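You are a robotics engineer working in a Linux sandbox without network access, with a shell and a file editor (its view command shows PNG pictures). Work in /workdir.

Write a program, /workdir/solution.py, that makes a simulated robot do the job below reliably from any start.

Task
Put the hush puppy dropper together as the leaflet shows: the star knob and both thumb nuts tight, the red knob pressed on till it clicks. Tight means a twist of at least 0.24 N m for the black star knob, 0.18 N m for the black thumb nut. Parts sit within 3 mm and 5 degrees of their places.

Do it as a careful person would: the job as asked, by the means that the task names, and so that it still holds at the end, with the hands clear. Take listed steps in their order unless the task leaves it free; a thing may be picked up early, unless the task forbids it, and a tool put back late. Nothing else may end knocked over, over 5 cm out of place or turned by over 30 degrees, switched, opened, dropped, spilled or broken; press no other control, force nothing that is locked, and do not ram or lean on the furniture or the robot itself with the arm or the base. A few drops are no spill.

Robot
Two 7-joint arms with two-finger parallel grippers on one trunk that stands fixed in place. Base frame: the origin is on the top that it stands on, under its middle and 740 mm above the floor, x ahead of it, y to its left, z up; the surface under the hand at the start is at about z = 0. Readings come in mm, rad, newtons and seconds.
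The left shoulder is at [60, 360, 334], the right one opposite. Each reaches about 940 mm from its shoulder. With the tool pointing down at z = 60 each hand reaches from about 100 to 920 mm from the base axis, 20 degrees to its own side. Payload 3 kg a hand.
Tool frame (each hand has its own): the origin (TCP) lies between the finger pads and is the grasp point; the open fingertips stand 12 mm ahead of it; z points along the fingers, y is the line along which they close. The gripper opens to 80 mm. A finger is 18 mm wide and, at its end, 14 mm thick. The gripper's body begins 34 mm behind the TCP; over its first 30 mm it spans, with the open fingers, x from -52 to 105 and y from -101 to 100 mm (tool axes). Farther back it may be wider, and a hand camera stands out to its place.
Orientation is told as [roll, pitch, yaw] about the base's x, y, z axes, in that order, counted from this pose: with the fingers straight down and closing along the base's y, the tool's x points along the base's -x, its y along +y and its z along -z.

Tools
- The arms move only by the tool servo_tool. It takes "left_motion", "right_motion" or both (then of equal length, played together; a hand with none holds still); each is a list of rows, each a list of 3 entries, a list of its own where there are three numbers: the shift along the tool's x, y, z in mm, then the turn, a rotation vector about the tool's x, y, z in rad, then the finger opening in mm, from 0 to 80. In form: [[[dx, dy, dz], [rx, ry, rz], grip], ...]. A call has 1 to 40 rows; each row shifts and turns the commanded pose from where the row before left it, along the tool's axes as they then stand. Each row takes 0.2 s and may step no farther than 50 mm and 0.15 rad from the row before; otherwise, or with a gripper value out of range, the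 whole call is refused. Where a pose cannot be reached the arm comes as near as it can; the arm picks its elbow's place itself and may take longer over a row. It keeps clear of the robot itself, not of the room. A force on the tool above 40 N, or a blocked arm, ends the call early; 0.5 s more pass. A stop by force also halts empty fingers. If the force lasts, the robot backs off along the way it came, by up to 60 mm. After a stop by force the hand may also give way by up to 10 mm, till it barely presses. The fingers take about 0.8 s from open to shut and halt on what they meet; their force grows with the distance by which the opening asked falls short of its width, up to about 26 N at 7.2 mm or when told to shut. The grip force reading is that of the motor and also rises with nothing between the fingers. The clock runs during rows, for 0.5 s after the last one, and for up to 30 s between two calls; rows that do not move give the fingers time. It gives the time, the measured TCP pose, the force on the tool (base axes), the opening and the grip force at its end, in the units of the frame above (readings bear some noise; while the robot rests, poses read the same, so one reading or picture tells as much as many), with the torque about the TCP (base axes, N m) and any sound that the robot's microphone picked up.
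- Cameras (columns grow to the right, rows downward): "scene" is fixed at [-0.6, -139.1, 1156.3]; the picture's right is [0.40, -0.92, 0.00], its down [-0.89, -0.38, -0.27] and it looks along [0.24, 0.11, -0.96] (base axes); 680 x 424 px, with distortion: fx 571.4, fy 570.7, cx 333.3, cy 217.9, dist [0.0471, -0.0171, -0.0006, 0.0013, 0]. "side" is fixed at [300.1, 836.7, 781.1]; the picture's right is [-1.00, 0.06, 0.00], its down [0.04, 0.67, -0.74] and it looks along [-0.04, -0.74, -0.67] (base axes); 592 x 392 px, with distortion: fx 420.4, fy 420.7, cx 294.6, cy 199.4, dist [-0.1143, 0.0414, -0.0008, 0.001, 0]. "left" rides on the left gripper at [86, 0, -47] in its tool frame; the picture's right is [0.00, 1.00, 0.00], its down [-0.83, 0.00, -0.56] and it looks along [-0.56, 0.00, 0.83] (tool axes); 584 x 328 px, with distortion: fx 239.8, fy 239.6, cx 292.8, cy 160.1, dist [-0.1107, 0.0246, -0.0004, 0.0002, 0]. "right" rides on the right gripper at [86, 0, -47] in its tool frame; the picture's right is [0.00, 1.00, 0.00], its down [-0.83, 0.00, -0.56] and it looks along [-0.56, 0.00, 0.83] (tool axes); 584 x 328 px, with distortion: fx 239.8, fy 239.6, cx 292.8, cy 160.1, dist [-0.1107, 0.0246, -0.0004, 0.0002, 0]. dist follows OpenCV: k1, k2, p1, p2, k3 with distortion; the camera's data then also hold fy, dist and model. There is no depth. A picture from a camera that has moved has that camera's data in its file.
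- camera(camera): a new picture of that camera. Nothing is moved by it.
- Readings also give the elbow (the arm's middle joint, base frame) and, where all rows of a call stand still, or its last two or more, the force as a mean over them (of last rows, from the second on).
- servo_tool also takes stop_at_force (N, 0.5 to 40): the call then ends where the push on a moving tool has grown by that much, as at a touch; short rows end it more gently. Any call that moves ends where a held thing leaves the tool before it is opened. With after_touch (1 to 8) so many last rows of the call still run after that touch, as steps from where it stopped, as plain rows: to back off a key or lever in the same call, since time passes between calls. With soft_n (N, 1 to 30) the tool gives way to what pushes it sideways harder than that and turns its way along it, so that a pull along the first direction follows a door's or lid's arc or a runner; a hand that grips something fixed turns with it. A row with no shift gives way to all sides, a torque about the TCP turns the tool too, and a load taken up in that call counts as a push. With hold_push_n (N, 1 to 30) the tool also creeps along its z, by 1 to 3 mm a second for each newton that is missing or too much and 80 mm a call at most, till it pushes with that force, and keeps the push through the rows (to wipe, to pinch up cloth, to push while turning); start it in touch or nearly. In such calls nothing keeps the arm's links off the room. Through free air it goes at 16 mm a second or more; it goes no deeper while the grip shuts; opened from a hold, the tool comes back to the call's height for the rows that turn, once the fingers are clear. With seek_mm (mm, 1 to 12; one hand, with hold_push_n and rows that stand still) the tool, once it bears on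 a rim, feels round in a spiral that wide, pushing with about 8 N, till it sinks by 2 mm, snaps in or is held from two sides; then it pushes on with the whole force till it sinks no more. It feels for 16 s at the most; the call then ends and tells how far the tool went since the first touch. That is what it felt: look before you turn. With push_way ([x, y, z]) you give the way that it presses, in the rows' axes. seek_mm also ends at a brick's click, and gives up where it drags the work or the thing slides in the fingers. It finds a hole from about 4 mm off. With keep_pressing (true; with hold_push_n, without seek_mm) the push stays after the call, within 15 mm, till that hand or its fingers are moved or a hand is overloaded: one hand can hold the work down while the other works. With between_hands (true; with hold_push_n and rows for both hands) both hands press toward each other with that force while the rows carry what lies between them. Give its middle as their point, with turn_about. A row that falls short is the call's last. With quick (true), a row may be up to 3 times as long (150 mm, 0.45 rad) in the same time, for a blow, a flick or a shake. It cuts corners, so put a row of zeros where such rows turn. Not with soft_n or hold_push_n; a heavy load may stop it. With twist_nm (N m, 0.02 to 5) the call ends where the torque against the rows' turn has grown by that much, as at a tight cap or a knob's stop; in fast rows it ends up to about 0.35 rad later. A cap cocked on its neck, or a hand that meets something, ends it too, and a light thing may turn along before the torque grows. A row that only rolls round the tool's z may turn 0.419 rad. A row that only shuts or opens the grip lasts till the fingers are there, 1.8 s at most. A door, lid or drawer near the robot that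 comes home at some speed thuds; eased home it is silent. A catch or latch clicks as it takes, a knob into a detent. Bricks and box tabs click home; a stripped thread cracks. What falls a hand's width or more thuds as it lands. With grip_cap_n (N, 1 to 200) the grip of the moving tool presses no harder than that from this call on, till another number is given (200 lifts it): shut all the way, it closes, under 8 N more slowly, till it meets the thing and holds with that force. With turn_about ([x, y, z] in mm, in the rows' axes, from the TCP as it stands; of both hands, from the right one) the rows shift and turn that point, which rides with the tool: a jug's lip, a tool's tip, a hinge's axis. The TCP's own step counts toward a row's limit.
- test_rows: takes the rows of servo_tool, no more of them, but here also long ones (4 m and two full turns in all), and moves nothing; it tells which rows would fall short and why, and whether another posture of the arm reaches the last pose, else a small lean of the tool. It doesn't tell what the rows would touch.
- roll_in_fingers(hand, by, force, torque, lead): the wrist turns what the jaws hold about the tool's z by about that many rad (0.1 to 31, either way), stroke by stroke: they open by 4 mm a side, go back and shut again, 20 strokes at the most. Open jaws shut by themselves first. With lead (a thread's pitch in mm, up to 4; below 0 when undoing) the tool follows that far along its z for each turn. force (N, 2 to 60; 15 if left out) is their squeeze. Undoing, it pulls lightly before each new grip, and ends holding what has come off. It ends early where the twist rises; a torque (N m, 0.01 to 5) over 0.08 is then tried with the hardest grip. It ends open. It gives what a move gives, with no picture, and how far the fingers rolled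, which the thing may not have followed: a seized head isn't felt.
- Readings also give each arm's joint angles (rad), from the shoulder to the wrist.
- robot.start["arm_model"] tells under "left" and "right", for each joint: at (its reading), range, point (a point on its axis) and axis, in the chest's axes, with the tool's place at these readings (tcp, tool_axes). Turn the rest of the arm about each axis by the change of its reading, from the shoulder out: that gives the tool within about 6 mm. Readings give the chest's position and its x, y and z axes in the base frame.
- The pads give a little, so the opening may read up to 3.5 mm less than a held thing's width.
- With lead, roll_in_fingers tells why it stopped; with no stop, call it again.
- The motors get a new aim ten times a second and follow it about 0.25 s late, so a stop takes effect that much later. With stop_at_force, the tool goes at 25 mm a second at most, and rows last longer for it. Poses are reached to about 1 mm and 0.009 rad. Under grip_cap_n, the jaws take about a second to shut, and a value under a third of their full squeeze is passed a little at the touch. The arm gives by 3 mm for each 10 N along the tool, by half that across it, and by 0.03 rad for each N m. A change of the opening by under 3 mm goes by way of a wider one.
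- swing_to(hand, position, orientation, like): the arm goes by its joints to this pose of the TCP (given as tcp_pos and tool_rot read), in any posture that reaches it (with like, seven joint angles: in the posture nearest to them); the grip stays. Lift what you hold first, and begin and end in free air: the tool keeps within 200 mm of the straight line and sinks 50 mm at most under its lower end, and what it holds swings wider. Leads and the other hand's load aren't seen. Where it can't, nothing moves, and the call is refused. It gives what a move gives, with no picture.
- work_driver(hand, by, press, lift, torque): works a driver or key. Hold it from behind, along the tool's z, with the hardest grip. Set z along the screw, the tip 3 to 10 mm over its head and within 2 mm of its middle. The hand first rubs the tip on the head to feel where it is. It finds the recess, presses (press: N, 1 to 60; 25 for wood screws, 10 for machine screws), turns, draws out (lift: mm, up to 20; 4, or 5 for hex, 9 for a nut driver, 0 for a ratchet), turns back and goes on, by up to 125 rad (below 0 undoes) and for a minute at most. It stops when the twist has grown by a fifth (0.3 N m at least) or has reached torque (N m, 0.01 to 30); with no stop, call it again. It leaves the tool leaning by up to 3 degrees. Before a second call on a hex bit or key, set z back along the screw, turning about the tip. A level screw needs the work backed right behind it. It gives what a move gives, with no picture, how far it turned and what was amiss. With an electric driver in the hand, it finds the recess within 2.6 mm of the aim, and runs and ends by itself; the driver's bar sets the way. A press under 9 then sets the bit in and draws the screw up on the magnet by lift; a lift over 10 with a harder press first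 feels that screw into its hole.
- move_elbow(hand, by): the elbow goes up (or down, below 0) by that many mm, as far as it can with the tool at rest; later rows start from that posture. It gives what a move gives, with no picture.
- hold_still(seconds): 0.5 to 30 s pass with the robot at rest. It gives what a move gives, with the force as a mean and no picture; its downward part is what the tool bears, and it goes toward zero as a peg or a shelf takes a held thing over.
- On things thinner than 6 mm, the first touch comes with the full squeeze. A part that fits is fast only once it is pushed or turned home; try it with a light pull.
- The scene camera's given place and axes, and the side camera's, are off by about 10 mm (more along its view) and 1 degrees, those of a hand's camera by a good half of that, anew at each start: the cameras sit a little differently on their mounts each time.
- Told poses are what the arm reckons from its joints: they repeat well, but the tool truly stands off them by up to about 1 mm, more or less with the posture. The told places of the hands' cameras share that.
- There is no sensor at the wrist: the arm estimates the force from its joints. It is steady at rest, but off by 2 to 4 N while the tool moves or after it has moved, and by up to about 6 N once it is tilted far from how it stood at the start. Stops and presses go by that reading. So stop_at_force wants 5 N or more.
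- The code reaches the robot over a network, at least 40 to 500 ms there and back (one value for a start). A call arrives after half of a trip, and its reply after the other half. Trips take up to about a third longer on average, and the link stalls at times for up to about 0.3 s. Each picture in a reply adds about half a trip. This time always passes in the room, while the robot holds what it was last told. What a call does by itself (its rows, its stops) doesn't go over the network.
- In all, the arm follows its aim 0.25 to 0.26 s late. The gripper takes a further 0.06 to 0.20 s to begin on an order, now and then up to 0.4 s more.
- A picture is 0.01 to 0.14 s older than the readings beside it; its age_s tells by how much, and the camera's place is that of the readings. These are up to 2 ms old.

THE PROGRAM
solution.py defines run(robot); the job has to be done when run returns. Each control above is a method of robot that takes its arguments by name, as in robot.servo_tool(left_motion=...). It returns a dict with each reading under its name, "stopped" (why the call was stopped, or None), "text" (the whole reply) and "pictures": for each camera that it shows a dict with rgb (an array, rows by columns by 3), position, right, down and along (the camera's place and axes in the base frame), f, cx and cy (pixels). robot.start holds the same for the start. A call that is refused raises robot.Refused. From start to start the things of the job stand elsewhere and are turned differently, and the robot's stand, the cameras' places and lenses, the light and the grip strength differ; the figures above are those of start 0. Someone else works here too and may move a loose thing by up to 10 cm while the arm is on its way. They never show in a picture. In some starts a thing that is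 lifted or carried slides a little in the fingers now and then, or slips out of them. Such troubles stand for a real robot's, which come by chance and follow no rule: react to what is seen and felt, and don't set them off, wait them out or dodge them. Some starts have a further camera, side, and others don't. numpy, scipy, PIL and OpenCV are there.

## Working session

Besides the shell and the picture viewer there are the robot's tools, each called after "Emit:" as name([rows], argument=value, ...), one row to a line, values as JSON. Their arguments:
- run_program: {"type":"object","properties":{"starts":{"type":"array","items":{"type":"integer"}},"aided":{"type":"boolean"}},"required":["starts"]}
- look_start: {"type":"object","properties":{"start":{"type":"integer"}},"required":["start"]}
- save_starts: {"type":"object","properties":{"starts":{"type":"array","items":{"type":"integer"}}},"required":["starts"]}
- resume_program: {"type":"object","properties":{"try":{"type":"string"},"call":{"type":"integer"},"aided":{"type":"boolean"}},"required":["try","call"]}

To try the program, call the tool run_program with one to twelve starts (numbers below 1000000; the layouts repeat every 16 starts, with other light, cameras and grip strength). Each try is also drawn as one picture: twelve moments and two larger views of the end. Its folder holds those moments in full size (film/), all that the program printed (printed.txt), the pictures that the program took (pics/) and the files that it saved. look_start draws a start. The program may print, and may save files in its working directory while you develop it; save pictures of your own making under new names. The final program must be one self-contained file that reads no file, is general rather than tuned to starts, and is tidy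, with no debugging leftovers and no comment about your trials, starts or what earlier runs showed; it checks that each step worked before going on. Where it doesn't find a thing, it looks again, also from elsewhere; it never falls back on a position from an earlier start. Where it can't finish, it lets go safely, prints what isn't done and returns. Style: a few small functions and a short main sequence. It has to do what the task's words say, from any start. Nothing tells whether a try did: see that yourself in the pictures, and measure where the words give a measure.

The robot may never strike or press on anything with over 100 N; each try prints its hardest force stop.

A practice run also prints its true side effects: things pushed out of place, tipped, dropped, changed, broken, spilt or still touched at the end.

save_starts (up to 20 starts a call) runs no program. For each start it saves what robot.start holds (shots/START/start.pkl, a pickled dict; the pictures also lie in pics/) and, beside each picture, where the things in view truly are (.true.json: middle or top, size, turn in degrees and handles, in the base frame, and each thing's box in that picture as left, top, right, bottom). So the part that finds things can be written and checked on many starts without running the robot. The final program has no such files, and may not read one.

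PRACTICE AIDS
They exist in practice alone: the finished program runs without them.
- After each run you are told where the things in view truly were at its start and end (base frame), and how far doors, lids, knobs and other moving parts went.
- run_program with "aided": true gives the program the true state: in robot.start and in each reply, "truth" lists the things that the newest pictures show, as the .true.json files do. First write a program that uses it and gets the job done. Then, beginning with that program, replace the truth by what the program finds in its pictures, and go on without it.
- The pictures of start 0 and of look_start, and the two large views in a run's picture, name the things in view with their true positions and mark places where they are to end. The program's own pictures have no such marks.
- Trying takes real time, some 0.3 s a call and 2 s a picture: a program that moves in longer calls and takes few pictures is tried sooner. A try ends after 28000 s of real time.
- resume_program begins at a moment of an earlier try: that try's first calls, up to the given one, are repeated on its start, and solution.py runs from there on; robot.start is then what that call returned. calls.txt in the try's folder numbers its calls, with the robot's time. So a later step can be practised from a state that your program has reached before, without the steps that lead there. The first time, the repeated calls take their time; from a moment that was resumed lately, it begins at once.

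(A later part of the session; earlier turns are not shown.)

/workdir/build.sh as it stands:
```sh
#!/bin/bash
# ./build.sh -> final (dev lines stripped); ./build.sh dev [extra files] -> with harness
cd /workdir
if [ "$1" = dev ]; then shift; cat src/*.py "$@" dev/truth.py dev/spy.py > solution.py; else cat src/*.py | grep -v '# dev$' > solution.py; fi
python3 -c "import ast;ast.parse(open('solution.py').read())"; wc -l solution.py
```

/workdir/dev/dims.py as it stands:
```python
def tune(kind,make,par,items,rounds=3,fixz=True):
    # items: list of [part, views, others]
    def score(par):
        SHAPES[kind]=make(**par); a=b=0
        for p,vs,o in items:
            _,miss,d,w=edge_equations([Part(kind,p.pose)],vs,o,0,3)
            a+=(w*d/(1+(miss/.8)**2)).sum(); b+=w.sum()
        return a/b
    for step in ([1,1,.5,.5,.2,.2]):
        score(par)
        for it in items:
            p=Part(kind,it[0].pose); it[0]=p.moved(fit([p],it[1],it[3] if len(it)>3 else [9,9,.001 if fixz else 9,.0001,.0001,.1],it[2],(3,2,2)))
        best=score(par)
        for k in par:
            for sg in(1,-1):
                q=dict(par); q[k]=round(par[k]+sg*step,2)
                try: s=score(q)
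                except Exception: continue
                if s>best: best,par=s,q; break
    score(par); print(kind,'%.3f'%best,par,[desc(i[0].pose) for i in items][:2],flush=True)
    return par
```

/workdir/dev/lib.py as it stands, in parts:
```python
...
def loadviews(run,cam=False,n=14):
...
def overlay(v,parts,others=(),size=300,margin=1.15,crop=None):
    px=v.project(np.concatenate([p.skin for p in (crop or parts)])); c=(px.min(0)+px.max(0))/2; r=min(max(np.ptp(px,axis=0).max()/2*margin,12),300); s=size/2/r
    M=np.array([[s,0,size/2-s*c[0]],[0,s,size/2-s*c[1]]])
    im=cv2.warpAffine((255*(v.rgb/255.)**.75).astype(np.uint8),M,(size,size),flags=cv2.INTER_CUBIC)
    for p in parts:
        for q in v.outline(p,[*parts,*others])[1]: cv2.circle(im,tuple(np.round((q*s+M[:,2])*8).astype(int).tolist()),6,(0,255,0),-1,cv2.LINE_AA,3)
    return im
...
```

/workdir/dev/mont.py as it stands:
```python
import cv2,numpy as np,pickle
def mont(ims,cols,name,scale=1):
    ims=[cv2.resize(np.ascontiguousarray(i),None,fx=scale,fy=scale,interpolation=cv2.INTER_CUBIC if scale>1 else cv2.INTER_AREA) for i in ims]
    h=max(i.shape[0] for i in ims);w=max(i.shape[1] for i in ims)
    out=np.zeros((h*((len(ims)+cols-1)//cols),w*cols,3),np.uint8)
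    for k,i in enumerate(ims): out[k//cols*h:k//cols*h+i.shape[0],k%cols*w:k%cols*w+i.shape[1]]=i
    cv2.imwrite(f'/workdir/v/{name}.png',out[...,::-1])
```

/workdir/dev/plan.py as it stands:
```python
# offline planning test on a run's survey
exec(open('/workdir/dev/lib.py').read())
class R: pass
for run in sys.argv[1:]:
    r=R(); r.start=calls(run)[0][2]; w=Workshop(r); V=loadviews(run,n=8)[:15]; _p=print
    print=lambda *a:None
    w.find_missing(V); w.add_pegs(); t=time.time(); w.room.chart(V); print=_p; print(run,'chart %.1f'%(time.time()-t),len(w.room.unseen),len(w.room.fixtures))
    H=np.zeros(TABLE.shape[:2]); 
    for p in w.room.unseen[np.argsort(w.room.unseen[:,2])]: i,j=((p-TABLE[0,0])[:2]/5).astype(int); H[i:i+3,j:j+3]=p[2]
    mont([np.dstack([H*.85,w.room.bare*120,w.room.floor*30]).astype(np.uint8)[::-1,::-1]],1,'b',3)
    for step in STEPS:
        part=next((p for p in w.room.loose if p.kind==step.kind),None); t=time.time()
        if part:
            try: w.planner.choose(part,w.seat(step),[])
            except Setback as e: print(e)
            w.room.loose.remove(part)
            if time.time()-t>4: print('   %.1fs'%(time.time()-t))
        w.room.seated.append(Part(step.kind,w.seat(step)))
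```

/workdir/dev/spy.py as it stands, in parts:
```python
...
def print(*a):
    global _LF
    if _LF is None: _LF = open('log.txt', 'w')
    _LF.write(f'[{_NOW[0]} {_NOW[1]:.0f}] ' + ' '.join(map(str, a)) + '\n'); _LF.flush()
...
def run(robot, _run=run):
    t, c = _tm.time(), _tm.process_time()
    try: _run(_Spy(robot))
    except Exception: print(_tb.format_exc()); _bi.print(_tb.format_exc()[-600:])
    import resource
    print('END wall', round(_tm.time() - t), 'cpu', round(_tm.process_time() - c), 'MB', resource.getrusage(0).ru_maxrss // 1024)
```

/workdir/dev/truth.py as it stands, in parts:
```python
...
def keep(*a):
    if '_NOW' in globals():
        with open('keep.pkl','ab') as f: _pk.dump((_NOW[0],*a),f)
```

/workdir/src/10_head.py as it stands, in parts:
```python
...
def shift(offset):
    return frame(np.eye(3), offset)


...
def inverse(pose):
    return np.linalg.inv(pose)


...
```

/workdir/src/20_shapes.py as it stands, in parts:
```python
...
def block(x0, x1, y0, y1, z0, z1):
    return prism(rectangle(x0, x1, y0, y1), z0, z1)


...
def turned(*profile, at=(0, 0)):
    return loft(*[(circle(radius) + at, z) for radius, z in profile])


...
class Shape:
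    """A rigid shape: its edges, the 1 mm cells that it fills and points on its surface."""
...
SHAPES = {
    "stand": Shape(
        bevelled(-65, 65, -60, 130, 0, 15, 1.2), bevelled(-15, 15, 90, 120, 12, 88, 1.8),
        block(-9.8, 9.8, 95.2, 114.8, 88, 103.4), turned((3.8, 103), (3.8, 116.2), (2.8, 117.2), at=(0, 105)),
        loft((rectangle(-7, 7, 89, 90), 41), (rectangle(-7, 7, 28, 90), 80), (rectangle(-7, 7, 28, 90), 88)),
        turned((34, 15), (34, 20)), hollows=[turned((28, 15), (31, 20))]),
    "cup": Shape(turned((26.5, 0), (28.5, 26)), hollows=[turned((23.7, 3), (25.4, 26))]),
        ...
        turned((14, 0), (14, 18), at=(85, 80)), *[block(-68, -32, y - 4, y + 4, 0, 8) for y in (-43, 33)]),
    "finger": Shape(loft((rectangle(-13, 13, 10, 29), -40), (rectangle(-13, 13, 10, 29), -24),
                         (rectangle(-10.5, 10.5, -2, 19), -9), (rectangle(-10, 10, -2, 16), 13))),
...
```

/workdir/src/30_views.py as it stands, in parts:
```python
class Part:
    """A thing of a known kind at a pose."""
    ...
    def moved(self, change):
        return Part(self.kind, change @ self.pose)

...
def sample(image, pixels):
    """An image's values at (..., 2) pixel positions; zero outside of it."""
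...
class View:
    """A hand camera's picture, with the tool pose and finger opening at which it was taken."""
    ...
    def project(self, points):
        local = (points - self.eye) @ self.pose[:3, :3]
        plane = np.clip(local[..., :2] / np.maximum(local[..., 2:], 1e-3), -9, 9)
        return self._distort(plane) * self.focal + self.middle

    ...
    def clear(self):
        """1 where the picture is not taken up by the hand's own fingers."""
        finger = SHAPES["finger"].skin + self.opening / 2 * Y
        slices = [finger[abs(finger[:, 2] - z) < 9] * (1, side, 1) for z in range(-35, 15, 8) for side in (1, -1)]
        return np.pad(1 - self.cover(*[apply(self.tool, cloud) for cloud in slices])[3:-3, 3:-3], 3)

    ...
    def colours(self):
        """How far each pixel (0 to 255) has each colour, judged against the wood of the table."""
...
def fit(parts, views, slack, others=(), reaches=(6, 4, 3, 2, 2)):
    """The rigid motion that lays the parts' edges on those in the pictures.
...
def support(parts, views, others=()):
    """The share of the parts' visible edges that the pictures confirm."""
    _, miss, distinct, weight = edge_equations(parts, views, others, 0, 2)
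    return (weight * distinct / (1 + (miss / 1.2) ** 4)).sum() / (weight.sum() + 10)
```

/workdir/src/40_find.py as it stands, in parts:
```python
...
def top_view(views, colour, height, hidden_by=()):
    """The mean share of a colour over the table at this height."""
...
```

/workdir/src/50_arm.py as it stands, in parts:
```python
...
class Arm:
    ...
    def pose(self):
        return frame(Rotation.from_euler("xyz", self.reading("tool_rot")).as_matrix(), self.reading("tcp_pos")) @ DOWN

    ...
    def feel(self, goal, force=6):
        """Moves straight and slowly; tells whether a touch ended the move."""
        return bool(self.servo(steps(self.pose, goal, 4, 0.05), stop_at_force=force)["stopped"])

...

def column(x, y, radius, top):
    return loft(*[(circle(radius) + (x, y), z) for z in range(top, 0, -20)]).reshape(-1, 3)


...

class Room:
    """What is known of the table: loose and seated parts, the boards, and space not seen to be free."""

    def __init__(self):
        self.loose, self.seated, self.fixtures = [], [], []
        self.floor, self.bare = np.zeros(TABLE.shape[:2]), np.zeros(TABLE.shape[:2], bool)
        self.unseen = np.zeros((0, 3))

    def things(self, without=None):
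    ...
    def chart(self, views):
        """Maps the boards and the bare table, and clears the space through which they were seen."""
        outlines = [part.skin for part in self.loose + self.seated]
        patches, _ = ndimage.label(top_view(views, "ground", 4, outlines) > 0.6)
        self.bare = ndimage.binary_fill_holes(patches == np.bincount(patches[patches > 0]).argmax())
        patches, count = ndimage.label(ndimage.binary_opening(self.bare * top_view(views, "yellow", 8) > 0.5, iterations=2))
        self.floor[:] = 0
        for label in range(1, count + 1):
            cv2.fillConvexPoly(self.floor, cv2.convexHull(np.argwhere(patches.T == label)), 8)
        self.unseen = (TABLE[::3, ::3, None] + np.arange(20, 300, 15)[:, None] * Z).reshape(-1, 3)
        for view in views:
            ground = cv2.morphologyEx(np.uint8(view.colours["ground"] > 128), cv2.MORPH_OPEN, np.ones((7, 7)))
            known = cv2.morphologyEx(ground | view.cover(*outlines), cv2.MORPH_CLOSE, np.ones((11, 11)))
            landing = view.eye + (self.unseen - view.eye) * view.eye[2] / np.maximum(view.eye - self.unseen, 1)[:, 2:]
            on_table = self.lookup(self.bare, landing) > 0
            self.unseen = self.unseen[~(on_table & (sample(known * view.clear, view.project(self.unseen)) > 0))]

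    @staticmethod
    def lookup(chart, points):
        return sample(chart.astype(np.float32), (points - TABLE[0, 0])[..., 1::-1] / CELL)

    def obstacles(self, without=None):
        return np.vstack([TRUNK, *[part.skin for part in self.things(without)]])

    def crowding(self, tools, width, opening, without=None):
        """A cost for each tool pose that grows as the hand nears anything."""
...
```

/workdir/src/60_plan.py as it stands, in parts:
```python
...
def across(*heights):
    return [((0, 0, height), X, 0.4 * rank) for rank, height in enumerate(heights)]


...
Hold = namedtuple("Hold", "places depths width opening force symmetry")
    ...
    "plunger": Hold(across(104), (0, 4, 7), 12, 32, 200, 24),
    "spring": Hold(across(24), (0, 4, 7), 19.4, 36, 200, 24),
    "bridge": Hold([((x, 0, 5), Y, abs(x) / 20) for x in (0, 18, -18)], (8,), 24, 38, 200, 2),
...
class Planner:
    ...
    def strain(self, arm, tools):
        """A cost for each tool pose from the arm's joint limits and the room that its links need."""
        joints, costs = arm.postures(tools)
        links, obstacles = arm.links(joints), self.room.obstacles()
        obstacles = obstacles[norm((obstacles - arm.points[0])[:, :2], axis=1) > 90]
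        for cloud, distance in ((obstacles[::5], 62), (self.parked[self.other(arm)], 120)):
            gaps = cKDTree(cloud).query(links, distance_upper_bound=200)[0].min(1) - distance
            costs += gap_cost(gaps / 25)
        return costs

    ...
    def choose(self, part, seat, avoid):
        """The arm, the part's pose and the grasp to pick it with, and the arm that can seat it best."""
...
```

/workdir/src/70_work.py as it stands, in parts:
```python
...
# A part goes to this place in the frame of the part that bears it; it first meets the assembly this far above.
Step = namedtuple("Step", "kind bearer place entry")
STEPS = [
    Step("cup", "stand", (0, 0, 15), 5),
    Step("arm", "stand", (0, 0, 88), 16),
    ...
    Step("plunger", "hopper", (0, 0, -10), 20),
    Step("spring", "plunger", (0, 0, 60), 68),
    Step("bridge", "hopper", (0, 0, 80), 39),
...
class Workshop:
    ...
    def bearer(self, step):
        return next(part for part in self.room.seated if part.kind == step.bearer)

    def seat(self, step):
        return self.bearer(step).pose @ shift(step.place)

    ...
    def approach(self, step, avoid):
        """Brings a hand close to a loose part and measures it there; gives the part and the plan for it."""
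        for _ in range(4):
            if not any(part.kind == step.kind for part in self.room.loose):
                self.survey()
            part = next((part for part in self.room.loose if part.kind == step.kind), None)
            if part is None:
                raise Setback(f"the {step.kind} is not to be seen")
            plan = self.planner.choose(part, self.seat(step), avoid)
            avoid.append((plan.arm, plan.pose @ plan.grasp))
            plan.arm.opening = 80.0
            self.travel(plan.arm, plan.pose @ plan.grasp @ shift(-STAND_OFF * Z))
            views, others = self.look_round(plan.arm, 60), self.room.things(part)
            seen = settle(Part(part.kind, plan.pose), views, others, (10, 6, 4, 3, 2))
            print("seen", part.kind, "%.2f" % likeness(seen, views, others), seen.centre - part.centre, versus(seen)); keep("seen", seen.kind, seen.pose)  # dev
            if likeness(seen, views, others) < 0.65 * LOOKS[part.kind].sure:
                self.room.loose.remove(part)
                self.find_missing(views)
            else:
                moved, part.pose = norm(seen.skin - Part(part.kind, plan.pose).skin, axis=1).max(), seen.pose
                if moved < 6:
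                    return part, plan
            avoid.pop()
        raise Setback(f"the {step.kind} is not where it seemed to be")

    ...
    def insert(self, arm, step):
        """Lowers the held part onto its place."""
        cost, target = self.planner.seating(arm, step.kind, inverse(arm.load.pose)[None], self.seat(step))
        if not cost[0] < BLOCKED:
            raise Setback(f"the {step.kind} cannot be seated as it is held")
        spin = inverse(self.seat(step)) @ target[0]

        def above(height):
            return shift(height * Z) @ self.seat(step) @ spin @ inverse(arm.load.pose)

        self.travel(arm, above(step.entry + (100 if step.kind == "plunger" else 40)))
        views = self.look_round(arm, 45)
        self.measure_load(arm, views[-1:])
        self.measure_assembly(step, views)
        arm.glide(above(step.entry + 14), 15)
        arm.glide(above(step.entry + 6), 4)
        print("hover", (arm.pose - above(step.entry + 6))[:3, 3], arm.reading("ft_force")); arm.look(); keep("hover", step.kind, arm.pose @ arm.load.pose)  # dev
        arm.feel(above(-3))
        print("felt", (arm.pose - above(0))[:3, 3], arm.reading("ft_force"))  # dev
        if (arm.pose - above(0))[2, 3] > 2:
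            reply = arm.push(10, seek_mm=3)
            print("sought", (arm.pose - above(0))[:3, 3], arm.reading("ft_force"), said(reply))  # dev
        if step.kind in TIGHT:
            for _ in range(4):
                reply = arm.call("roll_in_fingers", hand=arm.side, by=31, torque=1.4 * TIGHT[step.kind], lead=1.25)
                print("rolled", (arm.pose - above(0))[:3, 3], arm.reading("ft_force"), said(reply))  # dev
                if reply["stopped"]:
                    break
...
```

View /workdir/v/b.png

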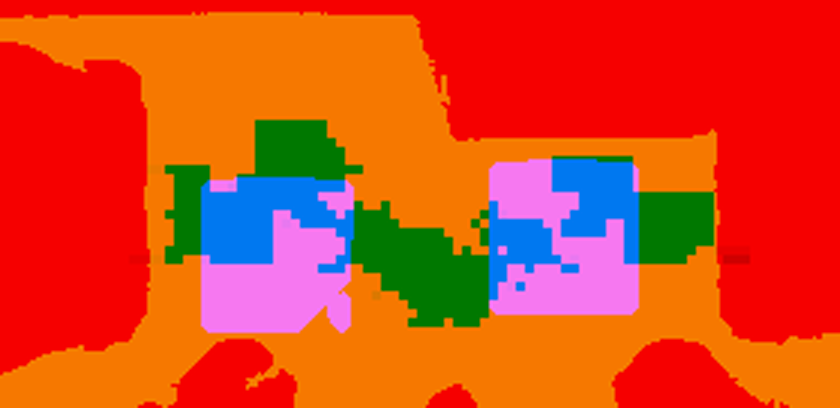

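```bash
cd /workdir && python3 - <<'E'
s=open('src/50_arm.py').read()
a=s.index('        patches, count = ndimage.label(ndimage.binary_opening'); b=s.index('    @staticmethod')
s=s[:a]+'''        yellow = ndimage.binary_opening(self.bare * top_view(views, "yellow", 8, outlines) > 0.5, iterations=2)
        patches, count = ndimage.label(ndimage.binary_dilation(yellow, iterations=5))
        self.floor[:] = 0
        for label in range(1, count + 1):
            cv2.fillConvexPoly(self.floor, cv2.convexHull(np.argwhere((yellow * patches).T == label)), 8)
        cells = TABLE[::3, ::3][~self.bare[::3, ::3], None] + np.arange(20, 280, 15)[:, None] * Z
        free = np.zeros(cells.shape[:2], bool)
        for view in views:
            ground = cv2.morphologyEx(view.colours["ground"] * view.clear, cv2.MORPH_OPEN, np.ones((7, 7)))
            landing = view.eye + (cells - view.eye) * view.eye[2] / np.maximum(view.eye - cells, 1)[..., 2:]
            free |= (self.lookup(self.bare, landing) > 0) & (sample(ground, view.project(cells)) > 128)
        self.unseen = cells[free.cumsum(1) == 0]

'''+s[b:]
a=s.index('def column'); b=s.index('class Room')
s=s[:a]+'''def column(x, y, radii, heights):
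    levels = np.arange(10, heights[-1], 15)
    return turned(*zip(np.interp(levels, heights, radii), levels), at=(x, y)).reshape(-1, 3)


BLOCKED = 100
TRUNK = np.vstack([column(0, 0, (50, 48, 0), (0, 130, 165)), column(-60, 0, (26, 26), (0, 800)),
                   *[column(60, y, (78, 60, 65, 105, 105, 60), (0, 140, 220, 290, 370, 410)) for y in (360, -360)]])


'''+s[b:]
open('src/50_arm.py','w').write(s)
s=open('src/60_plan.py').read()
s=s.replace("Hold(across(24), (0, 4, 7), 19.4","Hold(across(27, 20), (5, 0), 19.4").replace("[:, :2], axis=1) > 90]","[:, :2], axis=1) > 110]")
open('src/60_plan.py','w').write(s)
s=open('src/70_work.py').read()
s=s.replace('''Step = namedtuple("Step", "kind bearer place entry")''','''Step = namedtuple("Step", "kind bearer place entry release", defaults=[0])''').replace("(0, 0, 60), 68)","(0, 0, 60), 68, 8)")
s=s.replace('''    def seat(self, step):
        return self.bearer(step).pose @ shift(step.place)''','''    def seat(self, step, height=0):
        return self.bearer(step).pose @ shift(step.place + height * Z)''')
s=s.replace("choose(part, self.seat(step), avoid)","choose(part, self.seat(step, step.release), avoid)")
s=s.replace("[None], self.seat(step))","[None], self.seat(step, step.release))").replace("spin = inverse(self.seat(step)) @","spin = inverse(self.seat(step, step.release)) @")
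s=s.replace("return shift(height * Z) @ self.seat(step) @ spin","return self.seat(step, height) @ spin")
s=s.replace("arm.feel(above(-3))","arm.feel(above(step.release or -3))").replace("if (arm.pose - above(0))[2, 3] > 2:","if (arm.pose - above(step.release))[2, 3] > 2:")
open('src/70_work.py','w').write(s)
s=open('dev/plan.py').read().replace("choose(part,w.seat(step)","choose(part,w.seat(step,step.release)"); open('dev/plan.py','w').write(s)
E
export OMP_NUM_THREADS=1 OPENBLAS_NUM_THREADS=1; python3 dev/plan.py 007_start3 007_start11 | cut -c1-85 > /tmp/a & python3 dev/plan.py 007_start0 007_start12 | cut -c1-85; wait; cat /tmp/a
```

```text
007_start0 chart 0.1 30227 1
choose cup left total 3.6 pick 1.0 seat 2.6 fitter right 2.5 tilt 30 [ 0.   -2.5  22.
choose arm left total inf pick inf seat inf fitter right 0.1 tilt 180 [ 0.  34.   4.5
no hand can get at the arm
choose star knob left total 0.3 pick 0.2 seat 0.1 fitter right 0.1 tilt 0 [ 1.3  0.  
choose nozzle right total 0.6 pick 0.2 seat 0.4 fitter right 0.4 tilt 0 [ 0.  0. 48.]
choose ring left total 1.1 pick 0.1 seat 1.0 fitter right 0.8 tilt 0 [ 0.   0.  10.5]
choose hopper right total 0.4 pick 0.3 seat 0.0 fitter right 0.0 tilt 0 [ 0.  50.5 68
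choose plunger right total 0.8 pick 0.7 seat 0.1 fitter right 0.1 tilt 0 [  0.   0. 1
choose spring right total 2.9 pick 1.1 seat 1.8 fitter right 1.3 tilt 30 [ 0.    2.5 
choose bridge left total 2.1 pick 0.3 seat 1.8 fitter right 1.1 tilt 0 [18.  0. 13.]
choose thumb nut left total 0.6 pick 0.4 seat 0.2 fitter left 0.2 tilt 0 [ 0.  0. 14.
choose thumb nut right total 2.3 pick 1.7 seat 0.6 fitter right 0.1 tilt 0 [ 0.  0. 1
choose red knob left total 0.8 pick 0.7 seat 0.2 fitter right 0.1 tilt 0 [ 0.   0.  2
007_start12 chart 0.1 27984 1
choose cup left total 3.6 pick 0.6 seat 2.9 fitter right 2.8 tilt 30 [ 0.   -2.5  22.
choose arm right total 0.9 pick 0.2 seat 0.6 fitter left 0.2 tilt 0 [ 0. 44. 16.]
choose star knob left total 0.8 pick 0.7 seat 0.1 fitter left 0.1 tilt 0 [ 1.3  0.  2
choose nozzle left total 1.8 pick 0.3 seat 1.5 fitter right 0.5 tilt 15 [ 0.    2.33 
choose ring left total 1.1 pick 0.1 seat 1.0 fitter right 0.9 tilt 0 [ 0.   0.  10.5]
choose hopper right total 0.4 pick 0.3 seat 0.1 fitter left 0.1 tilt 0 [ 0.  50.5 68.
choose plunger left total 1.2 pick 0.6 seat 0.6 fitter right 0.2 tilt 15 [  0.   0. 1
choose spring right total 1.5 pick 0.1 seat 1.4 fitter right 1.4 tilt 0 [ 0.  0. 32.]
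choose bridge left total 1.8 pick 0.5 seat 1.2 fitter right 1.2 tilt 0 [ 0.  0. 13.]
choose thumb nut right total 5.0 pick 0.9 seat inf fitter left 0.2 tilt 30 [ 0.   -4.
choose thumb nut right total 8.6 pick 4.1 seat inf fitter right 0.2 tilt 30 [ 0.   -4
choose red knob left total 1.2 pick 1.0 seat 0.2 fitter right 0.2 tilt 0 [ 0.   0.  2
007_start3 chart 0.1 25881 1
choose cup right total 3.4 pick 0.9 seat 2.5 fitter right 2.5 tilt 30 [ 0.   -2.5  22
choose arm left total 7.4 pick 1.6 seat 5.8 fitter right 0.1 tilt 30 [ 0.   75.5  15.
choose star knob left total 1.8 pick 1.5 seat 0.3 fitter right 0.1 tilt 0 [ 1.3  0.  
choose nozzle right total 0.6 pick 0.3 seat 0.3 fitter right 0.3 tilt 0 [ 0.  0. 48.]
choose ring right total 0.9 pick 0.2 seat 0.7 fitter right 0.7 tilt 0 [ 0.   0.  10.5
choose hopper left total 4.2 pick 3.1 seat 1.1 fitter right 0.0 tilt 30 [ 0.  50.5 68
choose plunger right total 1.0 pick 0.9 seat 0.0 fitter right 0.0 tilt 0 [  0.   0. 1
choose spring right total 1.4 pick 0.1 seat 1.3 fitter right 1.3 tilt 0 [ 0.  0. 32.]
choose bridge right total 1.6 pick 0.5 seat 1.1 fitter right 1.1 tilt 0 [ 0.  0. 13.]
choose thumb nut left total 0.7 pick 0.3 seat 0.4 fitter right 0.1 tilt 0 [ 0.  0. 14
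choose thumb nut left total 5.5 pick 1.6 seat inf fitter right 0.2 tilt 15 [ 0.    2.
choose red knob right total 0.6 pick 0.5 seat 0.0 fitter right 0.0 tilt 0 [ 0.   0.  
007_start11 chart 0.1 24216 1
choose cup right total 2.8 pick 0.4 seat 2.5 fitter right 2.5 tilt 30 [ 0.   -2.5  22
choose arm right total 0.4 pick 0.3 seat 0.1 fitter right 0.1 tilt 0 [ 0.  44.  13.5]
choose star knob right total 3.2 pick 2.4 seat 0.8 fitter right 0.1 tilt 0 [ 1.3  0. 
choose nozzle left total 1.1 pick 0.3 seat 0.8 fitter right 0.3 tilt 0 [ 0.  0. 48.]
choose ring right total 1.0 pick 0.2 seat 0.7 fitter right 0.7 tilt 0 [ 0.   0.  10.5
choose hopper right total 0.4 pick 0.4 seat 0.0 fitter right 0.0 tilt 0 [ 0.  50.5 68
choose plunger right total 1.0 pick 0.9 seat 0.0 fitter right 0.0 tilt 0 [  0.   0. 1
choose spring right total 2.1 pick 0.3 seat 1.8 fitter right 1.3 tilt 30 [ 0.    2.5 
choose bridge right total 2.0 pick 0.9 seat 1.1 fitter right 1.1 tilt 0 [ 0.  0. 13.]
choose thumb nut left total 4.7 pick 0.5 seat inf fitter right 0.1 tilt 15 [ 0.    2.
choose thumb nut left total 1.0 pick 0.2 seat 0.8 fitter right 0.1 tilt 0 [ 0.  0. 14
choose red knob left total 0.6 pick 0.3 seat 0.3 fitter right 0.0 tilt 0 [ 0.   0.  2
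```

```bash
cd /workdir && ./build.sh dev
```

```text
1297 solution.py
```

Emit:
run_program(starts=[11,13], aided=true)

```text
start 11: the program ran to its end; ended at 133 s after 101 calls; force stops 0; side effects: none; picture: runs/008_start11/film.png
truly, at the start (base frame, mm): dropper stand middle [374.0, 145.0, 59.0], turned -91.0 degrees; white drip cup middle [226.0, 32.0, 21.0], turned 167.0 degrees; hopper arm middle [259.0, 311.0, 30.0], turned -94.0 degrees; white nozzle middle [128.0, -179.0, 28.0], turned 107.0 degrees; red sealing ring middle [360.0, -80.0, 19.0], turned -90.0 degrees; batter hopper middle [453.0, 319.0, 60.0], turned 87.0 degrees; valve plunger middle [445.0, 0.0, 72.0], turned -90.0 degrees; valve spring middle [95.0, 27.0, 16.0], turned 0.0 degrees; teal bridge middle [310.0, -85.0, 21.0], turned -90.0 degrees; black star knob middle [421.0, -72.0, 22.0], turned 10.0 degrees; black thumb nut middle [346.0, -278.0, 7.0], turned -175.0 degrees; black thumb nut middle [137.0, -261.0, 7.0], turned 137.0 degrees; red lift knob middle [277.0, -205.0, 27.0], turned 96.0 degrees; dropper leaflet middle [608.0, -72.0, 133.0], turned -92.0 degrees; blue napkin middle [480.0, -443.0, 25.0], its own corners [[474.0, -481.0, 5.0], [546.0, -498.0, 11.0], [532.0, -482.0, 34.0], [450.0, -382.0, 5.0]], 23% lying open; yellow peg board middle [350.0, -85.0, 14.0], turned -90.0 degrees
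truly, at the end (base frame, mm): dropper stand middle [374.0, 145.0, 59.0], turned -91.0 degrees; white drip cup middle [339.0, 146.0, 29.0], turned -27.0 degrees; hopper arm middle [259.0, 311.0, 30.0], turned -94.0 degrees; white nozzle middle [128.0, -179.0, 28.0], turned 107.0 degrees; red sealing ring middle [360.0, -80.0, 19.0], turned -90.0 degrees; batter hopper middle [453.0, 319.0, 60.0], turned 87.0 degrees; valve plunger middle [445.0, 0.0, 72.0], turned -90.0 degrees; valve spring middle [95.0, 27.0, 16.0], turned 0.0 degrees; teal bridge middle [310.0, -85.0, 21.0], turned -90.0 degrees; black star knob middle [421.0, -72.0, 22.0], turned 10.0 degrees; black thumb nut middle [346.0, -278.0, 7.0], turned -175.0 degrees; black thumb nut middle [137.0, -261.0, 7.0], turned 137.0 degrees; red lift knob middle [277.0, -205.0, 27.0], turned 96.0 degrees; yellow parts board middle [345.0, 369.0, 4.0], turned -91.0 degrees; yellow peg board middle [350.0, -85.0, 14.0], turned -90.0 degrees; dropper leaflet middle [608.0, -72.0, 133.0], turned -92.0 degrees
plan.grasp @ shift(-STAND_OFF * Z))
    ~~~~~~~~~~~^^^^^^^^^^^^^^^^^^^^^^^^^^^^^^^^^^^^^^^^^^^^^^^^^^^^^^^^^^
  File "solution.py", line 985, in travel
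    arm.swing(over)
    ~~~~~~~~~^^^^^^
  File "solution.py", line 690, in swing
    reply = self.call("swing_to", hand=self.side, position=goal[:3, 3].tolist(),
                      orientation=orientation.tolist(), like=self.postures(goal[None])[0][0].tolist())
  File "solution.py", line 659, in call
    raise Setback(f"{tool} was refused ({refusal})") from None
<run_path>.Setback: swing_to was refused (it found no way there; nothing moved)

start 13: the program ran to its end; ended at 183 s after 156 calls; force stops 0; side effects: none; picture: runs/008_start13/film.png
truly, at the start (base frame, mm): dropper stand middle [368.0, 169.0, 59.0], turned -93.0 degrees; white drip cup middle [330.0, -283.0, 13.0], turned -173.0 degrees; hopper arm middle [362.0, 319.0, 30.0], turned 81.0 degrees; white nozzle middle [184.0, 207.0, 28.0], turned -149.0 degrees; red sealing ring middle [360.0, -80.0, 19.0], turned -90.0 degrees; batter hopper middle [337.0, 503.0, 60.0], turned -82.0 degrees; valve plunger middle [445.0, 0.0, 72.0], turned -90.0 degrees; valve spring middle [231.0, -173.0, 24.0], turned 177.0 degrees; teal bridge middle [310.0, -85.0, 21.0], turned -90.0 degrees; black star knob middle [279.0, 65.0, 16.0], turned -54.0 degrees; black thumb nut middle [333.0, 38.0, 15.0], turned -15.0 degrees; black thumb nut middle [166.0, -120.0, 7.0], turned 109.0 degrees; red lift knob middle [432.0, 61.0, 19.0], turned -62.0 degrees; dropper leaflet middle [614.0, -77.0, 133.0], turned -91.0 degrees; yellow parts board middle [354.0, 393.0, 4.0], turned -95.0 degrees; yellow peg board middle [350.0, -85.0, 14.0], turned -90.0 degrees
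truly, at the end (base frame, mm): dropper stand middle [368.0, 169.0, 59.0], turned -93.0 degrees; white drip cup middle [333.0, 170.0, 29.0], turned -56.0 degrees; hopper arm middle [383.0, 169.0, 110.0], turned -93.0 degrees; white nozzle middle [184.0, 207.0, 28.0], turned -149.0 degrees; red sealing ring middle [360.0, -80.0, 19.0], turned -90.0 degrees; batter hopper middle [337.0, 503.0, 60.0], turned -82.0 degrees; valve plunger middle [445.0, 0.0, 72.0], turned -90.0 degrees; valve spring middle [231.0, -173.0, 24.0], turned 177.0 degrees; teal bridge middle [310.0, -85.0, 21.0], turned -90.0 degrees; black star knob middle [279.0, 65.0, 16.0], turned -54.0 degrees; black thumb nut middle [333.0, 38.0, 15.0], turned -15.0 degrees; black thumb nut middle [166.0, -120.0, 7.0], turned 109.0 degrees; red lift knob middle [432.0, 61.0, 19.0], turned -62.0 degrees; yellow parts board middle [354.0, 393.0, 4.0], turned -95.0 degrees; yellow peg board middle [350.0, -85.0, 14.0], turned -90.0 degrees; dropper leaflet middle [614.0, -77.0, 133.0], turned -91.0 degrees
st):
  File "solution.py", line 1294, in run
    try: _run(_Spy(robot))
         ~~~~^^^^^^^^^^^^^
  File "solution.py", line 1239, in run
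    workshop.assemble(step)
    ~~~~~~~~~~~~~~~~~^^^^^^
  File "solution.py", line 1226, in assemble
    part, plan = self.approach(step, avoid)
                 ~~~~~~~~~~~~~^^^^^^^^^^^^^
  File "solution.py", line 1105, in approach
    plan = self.planner.choose(part, self.seat(step, step.release), avoid)
  File "solution.py", line 943, in choose
    raise Setback(f"no hand can get at the {part.kind}")
<run_path>.Setback: no hand can get at the star knob
```

```bash
cd /workdir; sed -i 's/_bi.print(_tb.format_exc()\[-600:\])/_bi.print(_tb.format_exc()[-100:])/' dev/spy.py; grep '^\[' runs/008_start13/log.txt | cut -c1-170; grep '^\[' runs/008_start11/log.txt | tail -18 | cut -c1-170
```

```text
[27 32] mount left [ 88.03   5.18 -51.95]
[51 62] mount right [ 90.1    0.17 -49.33]
[51 62] found stand 0.60 at [333.3 170.3  -0. ] lean 0.0 | err [ 0.3 -0.3 -0.5] tilt 0
[51 62] found bridge 0.82 at [310.3 -84.9  16.4] lean 0.0 | err [0.3 0.1 0.4] tilt 0
[51 62] found arm 0.62 at [410.7 311.3   7.9] lean 0.0 | err [-0.2 -0.  -0.1] tilt 0
[51 62] found hopper 0.64 at [337.8 503.5   8.7] lean 0.0 | err [0.8 0.5 0.2] tilt 0
[51 62] found ring 0.75 at [359.9 -79.5  16.3] lean 0.0 | err [-0.1  0.5 -0.2] tilt 0
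[51 62] found plunger 0.59 at [445.3   0.2   9.6] lean 0.0 | err [0.3 0.2 1.6] tilt 0
[51 62] found red knob 0.74 at [432.5  61.5   0.3] lean 0.0 | err [ 0.5  0.5 -0.1] tilt 0
[51 62] found cup 0.89 at [ 330.1 -282.4    0.8] lean 0.0 | err [0.1 0.6 0.8] tilt 0
[51 62] found nozzle 0.66 at [183.9 207.1   0.5] lean 0.0 | err [-0.1  0.1  0.5] tilt 0
[51 62] found thumb nut 0.89 at [ 166.2 -120.     0.1] lean 0.0 | err [ 0.2 -0.   0.1] tilt 0
[51 62] found thumb nut 0.87 at [333.2  37.9   8. ] lean 0.0 | err [ 0.2 -0.1  0. ] tilt 0
[51 62] found star knob 0.68 at [277.3  51.3  13. ] lean 76.2 | err [ 0.6 -0.3  0.4] tilt 75
[51 62] found spring 0.74 at [ 231.  -172.9    8.1] lean 0.0 | err [-0.   0.1  0.3] tilt 0
[51 62] ===== cup
[51 62] choose cup right total 3.2 pick 0.7 seat 2.5 fitter right 2.5 tilt 30 [ 0.   -2.5  22.33]
[64 88] seen cup 0.89 [-0.27  0.15 -0.3 ] at [ 329.8 -282.2    0.5] lean 0.0 | err [-0.2  0.8  0.5] tilt 0
[68 92] at grasp [ 0.13 -0.34 -0.32]
[69 94] gripped 55.2 33.0 [-3.  -1.7  0.5]
[72 97] load loose [0.49 0.5  0.02] [0.09 0.86 0.05] 0.48 -> 0.65 at [ 329.2 -282.5   50.7] lean 0.9 | err [-0.7 -0.3  0.7] tilt 0
[82 109] load loose [ 0.12  0.19 -0.41] [ 0.1  -0.31  0.05] 0.60 -> 0.63 at [331.2 170.6  60. ] lean 0.8 | err [ 0.3 -0.5  1. ] tilt 1
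[82 109] assembly [-0.13 -0.65  0.15] 0.06
[82 109]   bearer [ 0. -0. -0.] [-0.  0. -0.] 0.56 at [333.2 169.6   0.1] lean 0.0 | err [ 0.1 -0.9 -0.4] tilt 0
[84 111] hover [ 0.44 -0.25 -0.62] [-0.9  0.1 -1.7]
[87 114] STOP servo_tool stopped in row 4 (right hand): the force on the tool changed by as much as was asked; the commanded pose now lies on the row's line, as far along
[87 114] felt [-0.36  0.15  1.38] [-1.4  0.2 -0.5]
[102 125] assembly [-0.24  0.19 -0.11] -0.19
[102 125]   bearer [ 0.01 -0.   -0.01] [ 0. -0.  0.] 0.70 at [332.9 169.9  -0. ] lean 0.0 | err [-0.1 -0.7 -0.5] tilt 0
[102 125] seated cup [ 0.34 -0.03  1.83] 0.86 at [332.9 169.6  16.8] lean 0.0 | err [-0.1 -0.4  0.8] tilt 0
[102 125] ===== arm
[102 125] choose arm right total 2.3 pick 1.5 seat 0.7 fitter right 0.1 tilt 0 [ 0.  34.  13.5]
[116 140] seen arm 0.74 [-0.57 -0.54  0.14] at [410.2 310.7   8. ] lean 0.0 | err [-0.7 -0.6  0. ] tilt 0
[120 145] at grasp [-0.03 -0.28 -0.67]
[121 147] gripped 35.8 33.0 [-1.4 -1.4 -1.5]
[124 150] load loose [ 0.22  0.47 -0.6 ] [ 0.16 -0.91  0.17] 0.41 -> 0.52 at [409.6 310.5  57.4] lean 0.9 | err [-0.9 -0.7  1.2] tilt 0
[138 166] load loose [ 0.09  0.14 -0.05] [ 0.18  0.19 -0.07] 0.54 -> 0.56 at [333.  169.8 144.4] lean 0.1 | err [0.4 0.6 1.3] tilt 1
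[138 166] assembly [ 0.16  0.92 -0.12] 0.08
[138 166]   bearer [ 0.38 -0.11  0.01] [-0.    0.    0.04] 0.46 at [333.5 170.6  -0.1] lean 0.0 | err [ 0.4  0.1 -0.6] tilt 0
[140 168] hover [ 0.5   0.47 -0.27] [-1.3  0.5 -2.4]
[143 172] STOP servo_tool stopped in row 7 (right hand): the force on the tool changed by as much as was asked; the commanded pose now lies on the row's line, as far alon
[143 172] felt [-0.2   0.67  0.73] [-1.1 -0.6 -3. ]
[156 183] assembly [-0.2   0.08 -0.14] 0.0
[156 183]   bearer [ 0.1  -0.05  0.01] [0.   0.   0.01] 0.71 at [333.4 170.7  -0.3] lean 0.0 | err [ 0.3  0.1 -0.8] tilt 0
[156 183] seated arm [-0.59  0.02  0.39] 0.65 at [333.4 171.2  88.1] lean 0.0 | err [-0.1  0.   0.1] tilt 0
[156 183] ===== star knob
[156 183] choose star knob left total inf pick inf seat inf fitter right 0.1 tilt 180 [ 1.3  0.  20. ]
[156 183] Traceback (most recent call last):
[156 183] END wall 260 cpu 17 MB 263
[63 92] seen cup 0.84 [-0.23  1.25 -1.43] at [225.7  33.3   7.7] lean 0.0 | err [-0.3  1.3 -0.3] tilt 0
[67 97] at grasp [ 0.85  0.49 -0.38]
[68 98] gripped 55.7 25.2 [ 1.5 -0.4  2.2]
[71 101] load loose [ 0.57  1.28 -0.54] [0.28 0.87 0.14] 0.25 -> 0.63 at [224.2  34.2  58.6] lean 0.9 | err [-0.6  1.4  0.6] tilt 0
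[81 114] load loose [-0.02  0.76 -0.37] [ 0.2 -0.   0.1] 0.30 -> 0.55 at [337.  145.6  59.4] lean 0.3 | err [-1.  -1.4 -0.6] tilt 1
[81 114] assembly [ 0.04 -0.92 -0.78] -0.02
[81 114]   bearer [ 0.    0.   -0.01] [-0.  0. -0.] 0.51 at [338.7 144.9  -1. ] lean 0.0 | err [-0.3 -0.8 -1.5] tilt 0
[83 117] hover [0.6  0.39 0.34] [ 0.8 -0.2  1.8]
[86 120] STOP servo_tool stopped in row 4 (right hand): the force on the tool changed by as much as was asked; the commanded pose now lies on the row's line, as far along
[86 120] felt [-0.1  -0.01  1.04] [ 0.4 -0.4  2.8]
[99 131] assembly [-0.01  0.05  0.12] -0.05
[99 131]   bearer [-0.03  0.01 -0.  ] [ 0.  0. -0.] 0.62 at [338.7 145.   -0.8] lean 0.0 | err [-0.3 -0.8 -1.3] tilt 0
[99 131] seated cup [-0.16 -0.54  1.88] 0.82 at [338.1 145.2  16. ] lean 0.0 | err [-0.9 -0.8  0. ] tilt 0
[99 131] ===== arm
[99 131] choose arm right total 0.4 pick 0.3 seat 0.1 fitter right 0.1 tilt 0 [ 0.  44.  13.5]
[101 133] REFUSED swing_to it found no way there; nothing moved [254. 311. 280.]
[101 133] Traceback (most recent call last):
[101 133] END wall 193 cpu 19 MB 264
```

```bash
cd /workdir && cat > dev/t12.py <<'E'
exec(open('/workdir/dev/lib.py').read())
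L=pickle.load(open('/workdir/runs/006_start13/log.pkl','rb')); M=pickle.load(open('/workdir/dev/M6_0.pkl','rb'))
V=[View(l['pic'],np.eye(4),80,M) for l in L]
SHAPES['t']=Shape(block(-9,9,40,54,-9,12),block(-9,9,-54,-40,-9,12))
ims=[]
for i in (22,30):
    v=V[i]; v.clear=np.ones(v.rgb.shape[:2],np.uint8)
    for sg in(-1,1): ims.append(overlay(v,[Part('t',np.eye(4))] if i==22 else [],size=500,margin=1.3,crop=[Part('thumb nut',shift([0,47*sg,-7]))]))
mont(ims,2,'a')
E
python3 dev/t12.py
```

```text
(no output)
```

View /workdir/v/a.png

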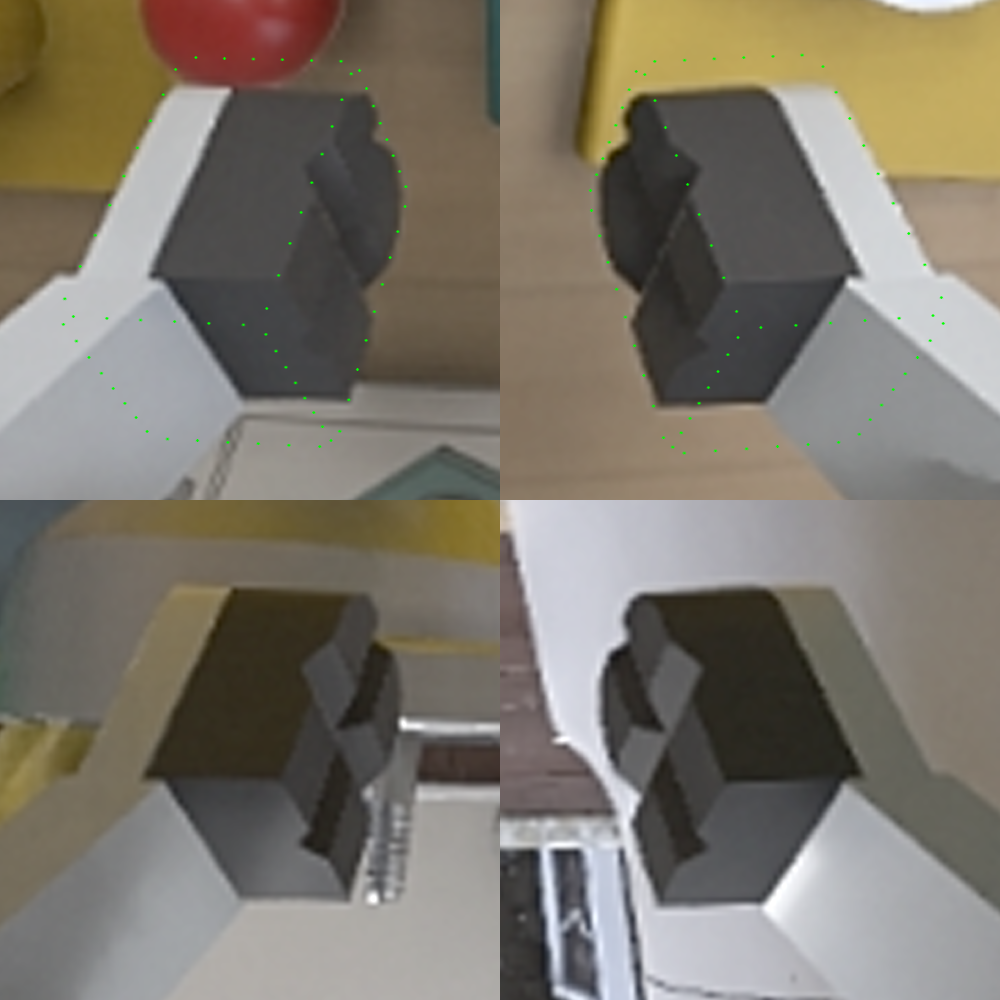

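```bash
cd /workdir && python3 - <<'E'
s=open('src/20_shapes.py').read()
s=s.replace("0, 15, 1.2)","0, 16, 1.5)").replace("turned((34, 15), (34, 20)), hollows=[turned((28, 15), (31, 20))]","turned((34, 16), (34, 20.5)), hollows=[turned((28, 16), (31, 20.5))]")
s=s.replace('''    "finger": Shape''','''    "pads": Shape(block(-8.7, 8.7, 40.5, 50.3, -6.5, 10), block(-8.7, 8.7, -50.3, -40.5, -6.5, 10)),
    "finger": Shape''')
open('src/20_shapes.py','w').write(s)
s=open('src/30_views.py').read()
s=s.replace('''        finger = SHAPES["finger"].skin + self.opening / 2 * Y
        slices = [finger[abs(finger[:, 2] - z) < 9] * (1, side, 1) for z in range(-35, 15, 8) for side in (1, -1)]
''','''        finger, sides = SHAPES["finger"].skin, () if self.opening is None else (1, -1)
        slices = [(finger[abs(finger[:, 2] - z) < 9] + self.opening / 2 * Y) * (1, side, 1)
                  for z in range(-35, 15, 8) for side in sides]
''')
open('src/30_views.py','w').write(s)
s=open('src/70_work.py').read().replace("(0, 0, 15), 5)","(0, 0, 16), 5)"); open('src/70_work.py','w').write(s)
E
cat > dev/t13.py <<'E'
exec(open('/workdir/dev/lib.py').read()); exec(open('/workdir/dev/dims.py').read())
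items=[]
for run in [f'007_start{s}' for s in (0,1,3,4,5,7,8,9,11,12,13,15)]:
    V=loadviews(run)
    for h in('left','right'):
        vs=[View(v.picture,np.eye(4),None,inverse(v.tool)@v.pose) for v in V if v.side==h][1::2]
        p=Part('pads',np.eye(4)); items.append([p.moved(fit([p],vs,[9,9,9,1e-4,1e-4,1e-4],(),(12,8,5,3,2))),vs,[]])
tune('pads',lambda a,b,c,d,e:Shape(block(a,8.7,b,50.3,c,d),block(a,8.7,-50.3,-b,c,d)),dict(a=-8.7,b=40.5,c=-6.5,d=10,e=0),items[::3],fixz=False)
D=[]
for p,vs,_ in items:
    p=Part('pads',np.eye(4)); p=p.moved(fit([p],vs,[9,9,9,1e-4,1e-4,1e-4],(),(12,8,5,3,2))); D.append([*p.pose[:3,3],support([p],vs)])
print(np.array(D).T.round(1)[:3],np.array(D)[:,3],np.mean(D,0),np.median(D,0))
L=pickle.load(open('/workdir/runs/006_start13/log.pkl','rb')); M=pickle.load(open('/workdir/dev/M6_0.pkl','rb'))
print(fit([Part('pads',np.eye(4))],[View(l['pic'],np.eye(4),None,M) for l in L[::3]],[9,9,9,1e-4,1e-4,1e-4],(),(12,8,5,3,2))[:3,3])
E
python3 dev/t13.py
```

```text
pads 0.517 {'a': -8.0, 'b': 40.5, 'c': -6.3, 'd': 8.8, 'e': 0} ['[-2.2  1.1  1.9] lean 0.0 yaw -0.5', '[-1.7  0.8  2.7] lean 0.0 yaw -0.1']
[[-2.2 -1.9 -0.9 -1.7 -1.7 -1.4 -1.8 -1.7  1.6 -1.1 -2.2 -1.6 -0.2 -1.6 -1.3 -1.2 -1.7 -1.4  2.5 -1.6 -2.  -2.2 -1.4 -1.8]
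 [ 1.3  0.1  0.2  0.8  0.3  0.4 -0.2  0.3  1.3  0.7  0.8  0.6  0.6 -0.2  0.3  0.4  0.4  0.3  1.8  0.1  0.8  0.6  2.   0.3]
 [ 1.8  2.4  1.9  2.7  2.   2.5  2.4  1.8  2.8  1.6  2.   1.6  3.7  2.2  0.5  1.2  1.4  2.3  3.9  2.9  2.8  2.7  4.3  1.7]] [0.56 0.58 0.58 0.59 0.58 0.58 0.59 0.57 0.6  0.55 0.59 0.56 0.57 0.59 0.58 0.57 0.58 0.57 0.57 0.55 0.59 0.58 0.59 0.58] [-1.27  0.59  2.3   0.58] [-1.61  0.41  2.25  0.58]
[-1.72  0.16  2.05]
```

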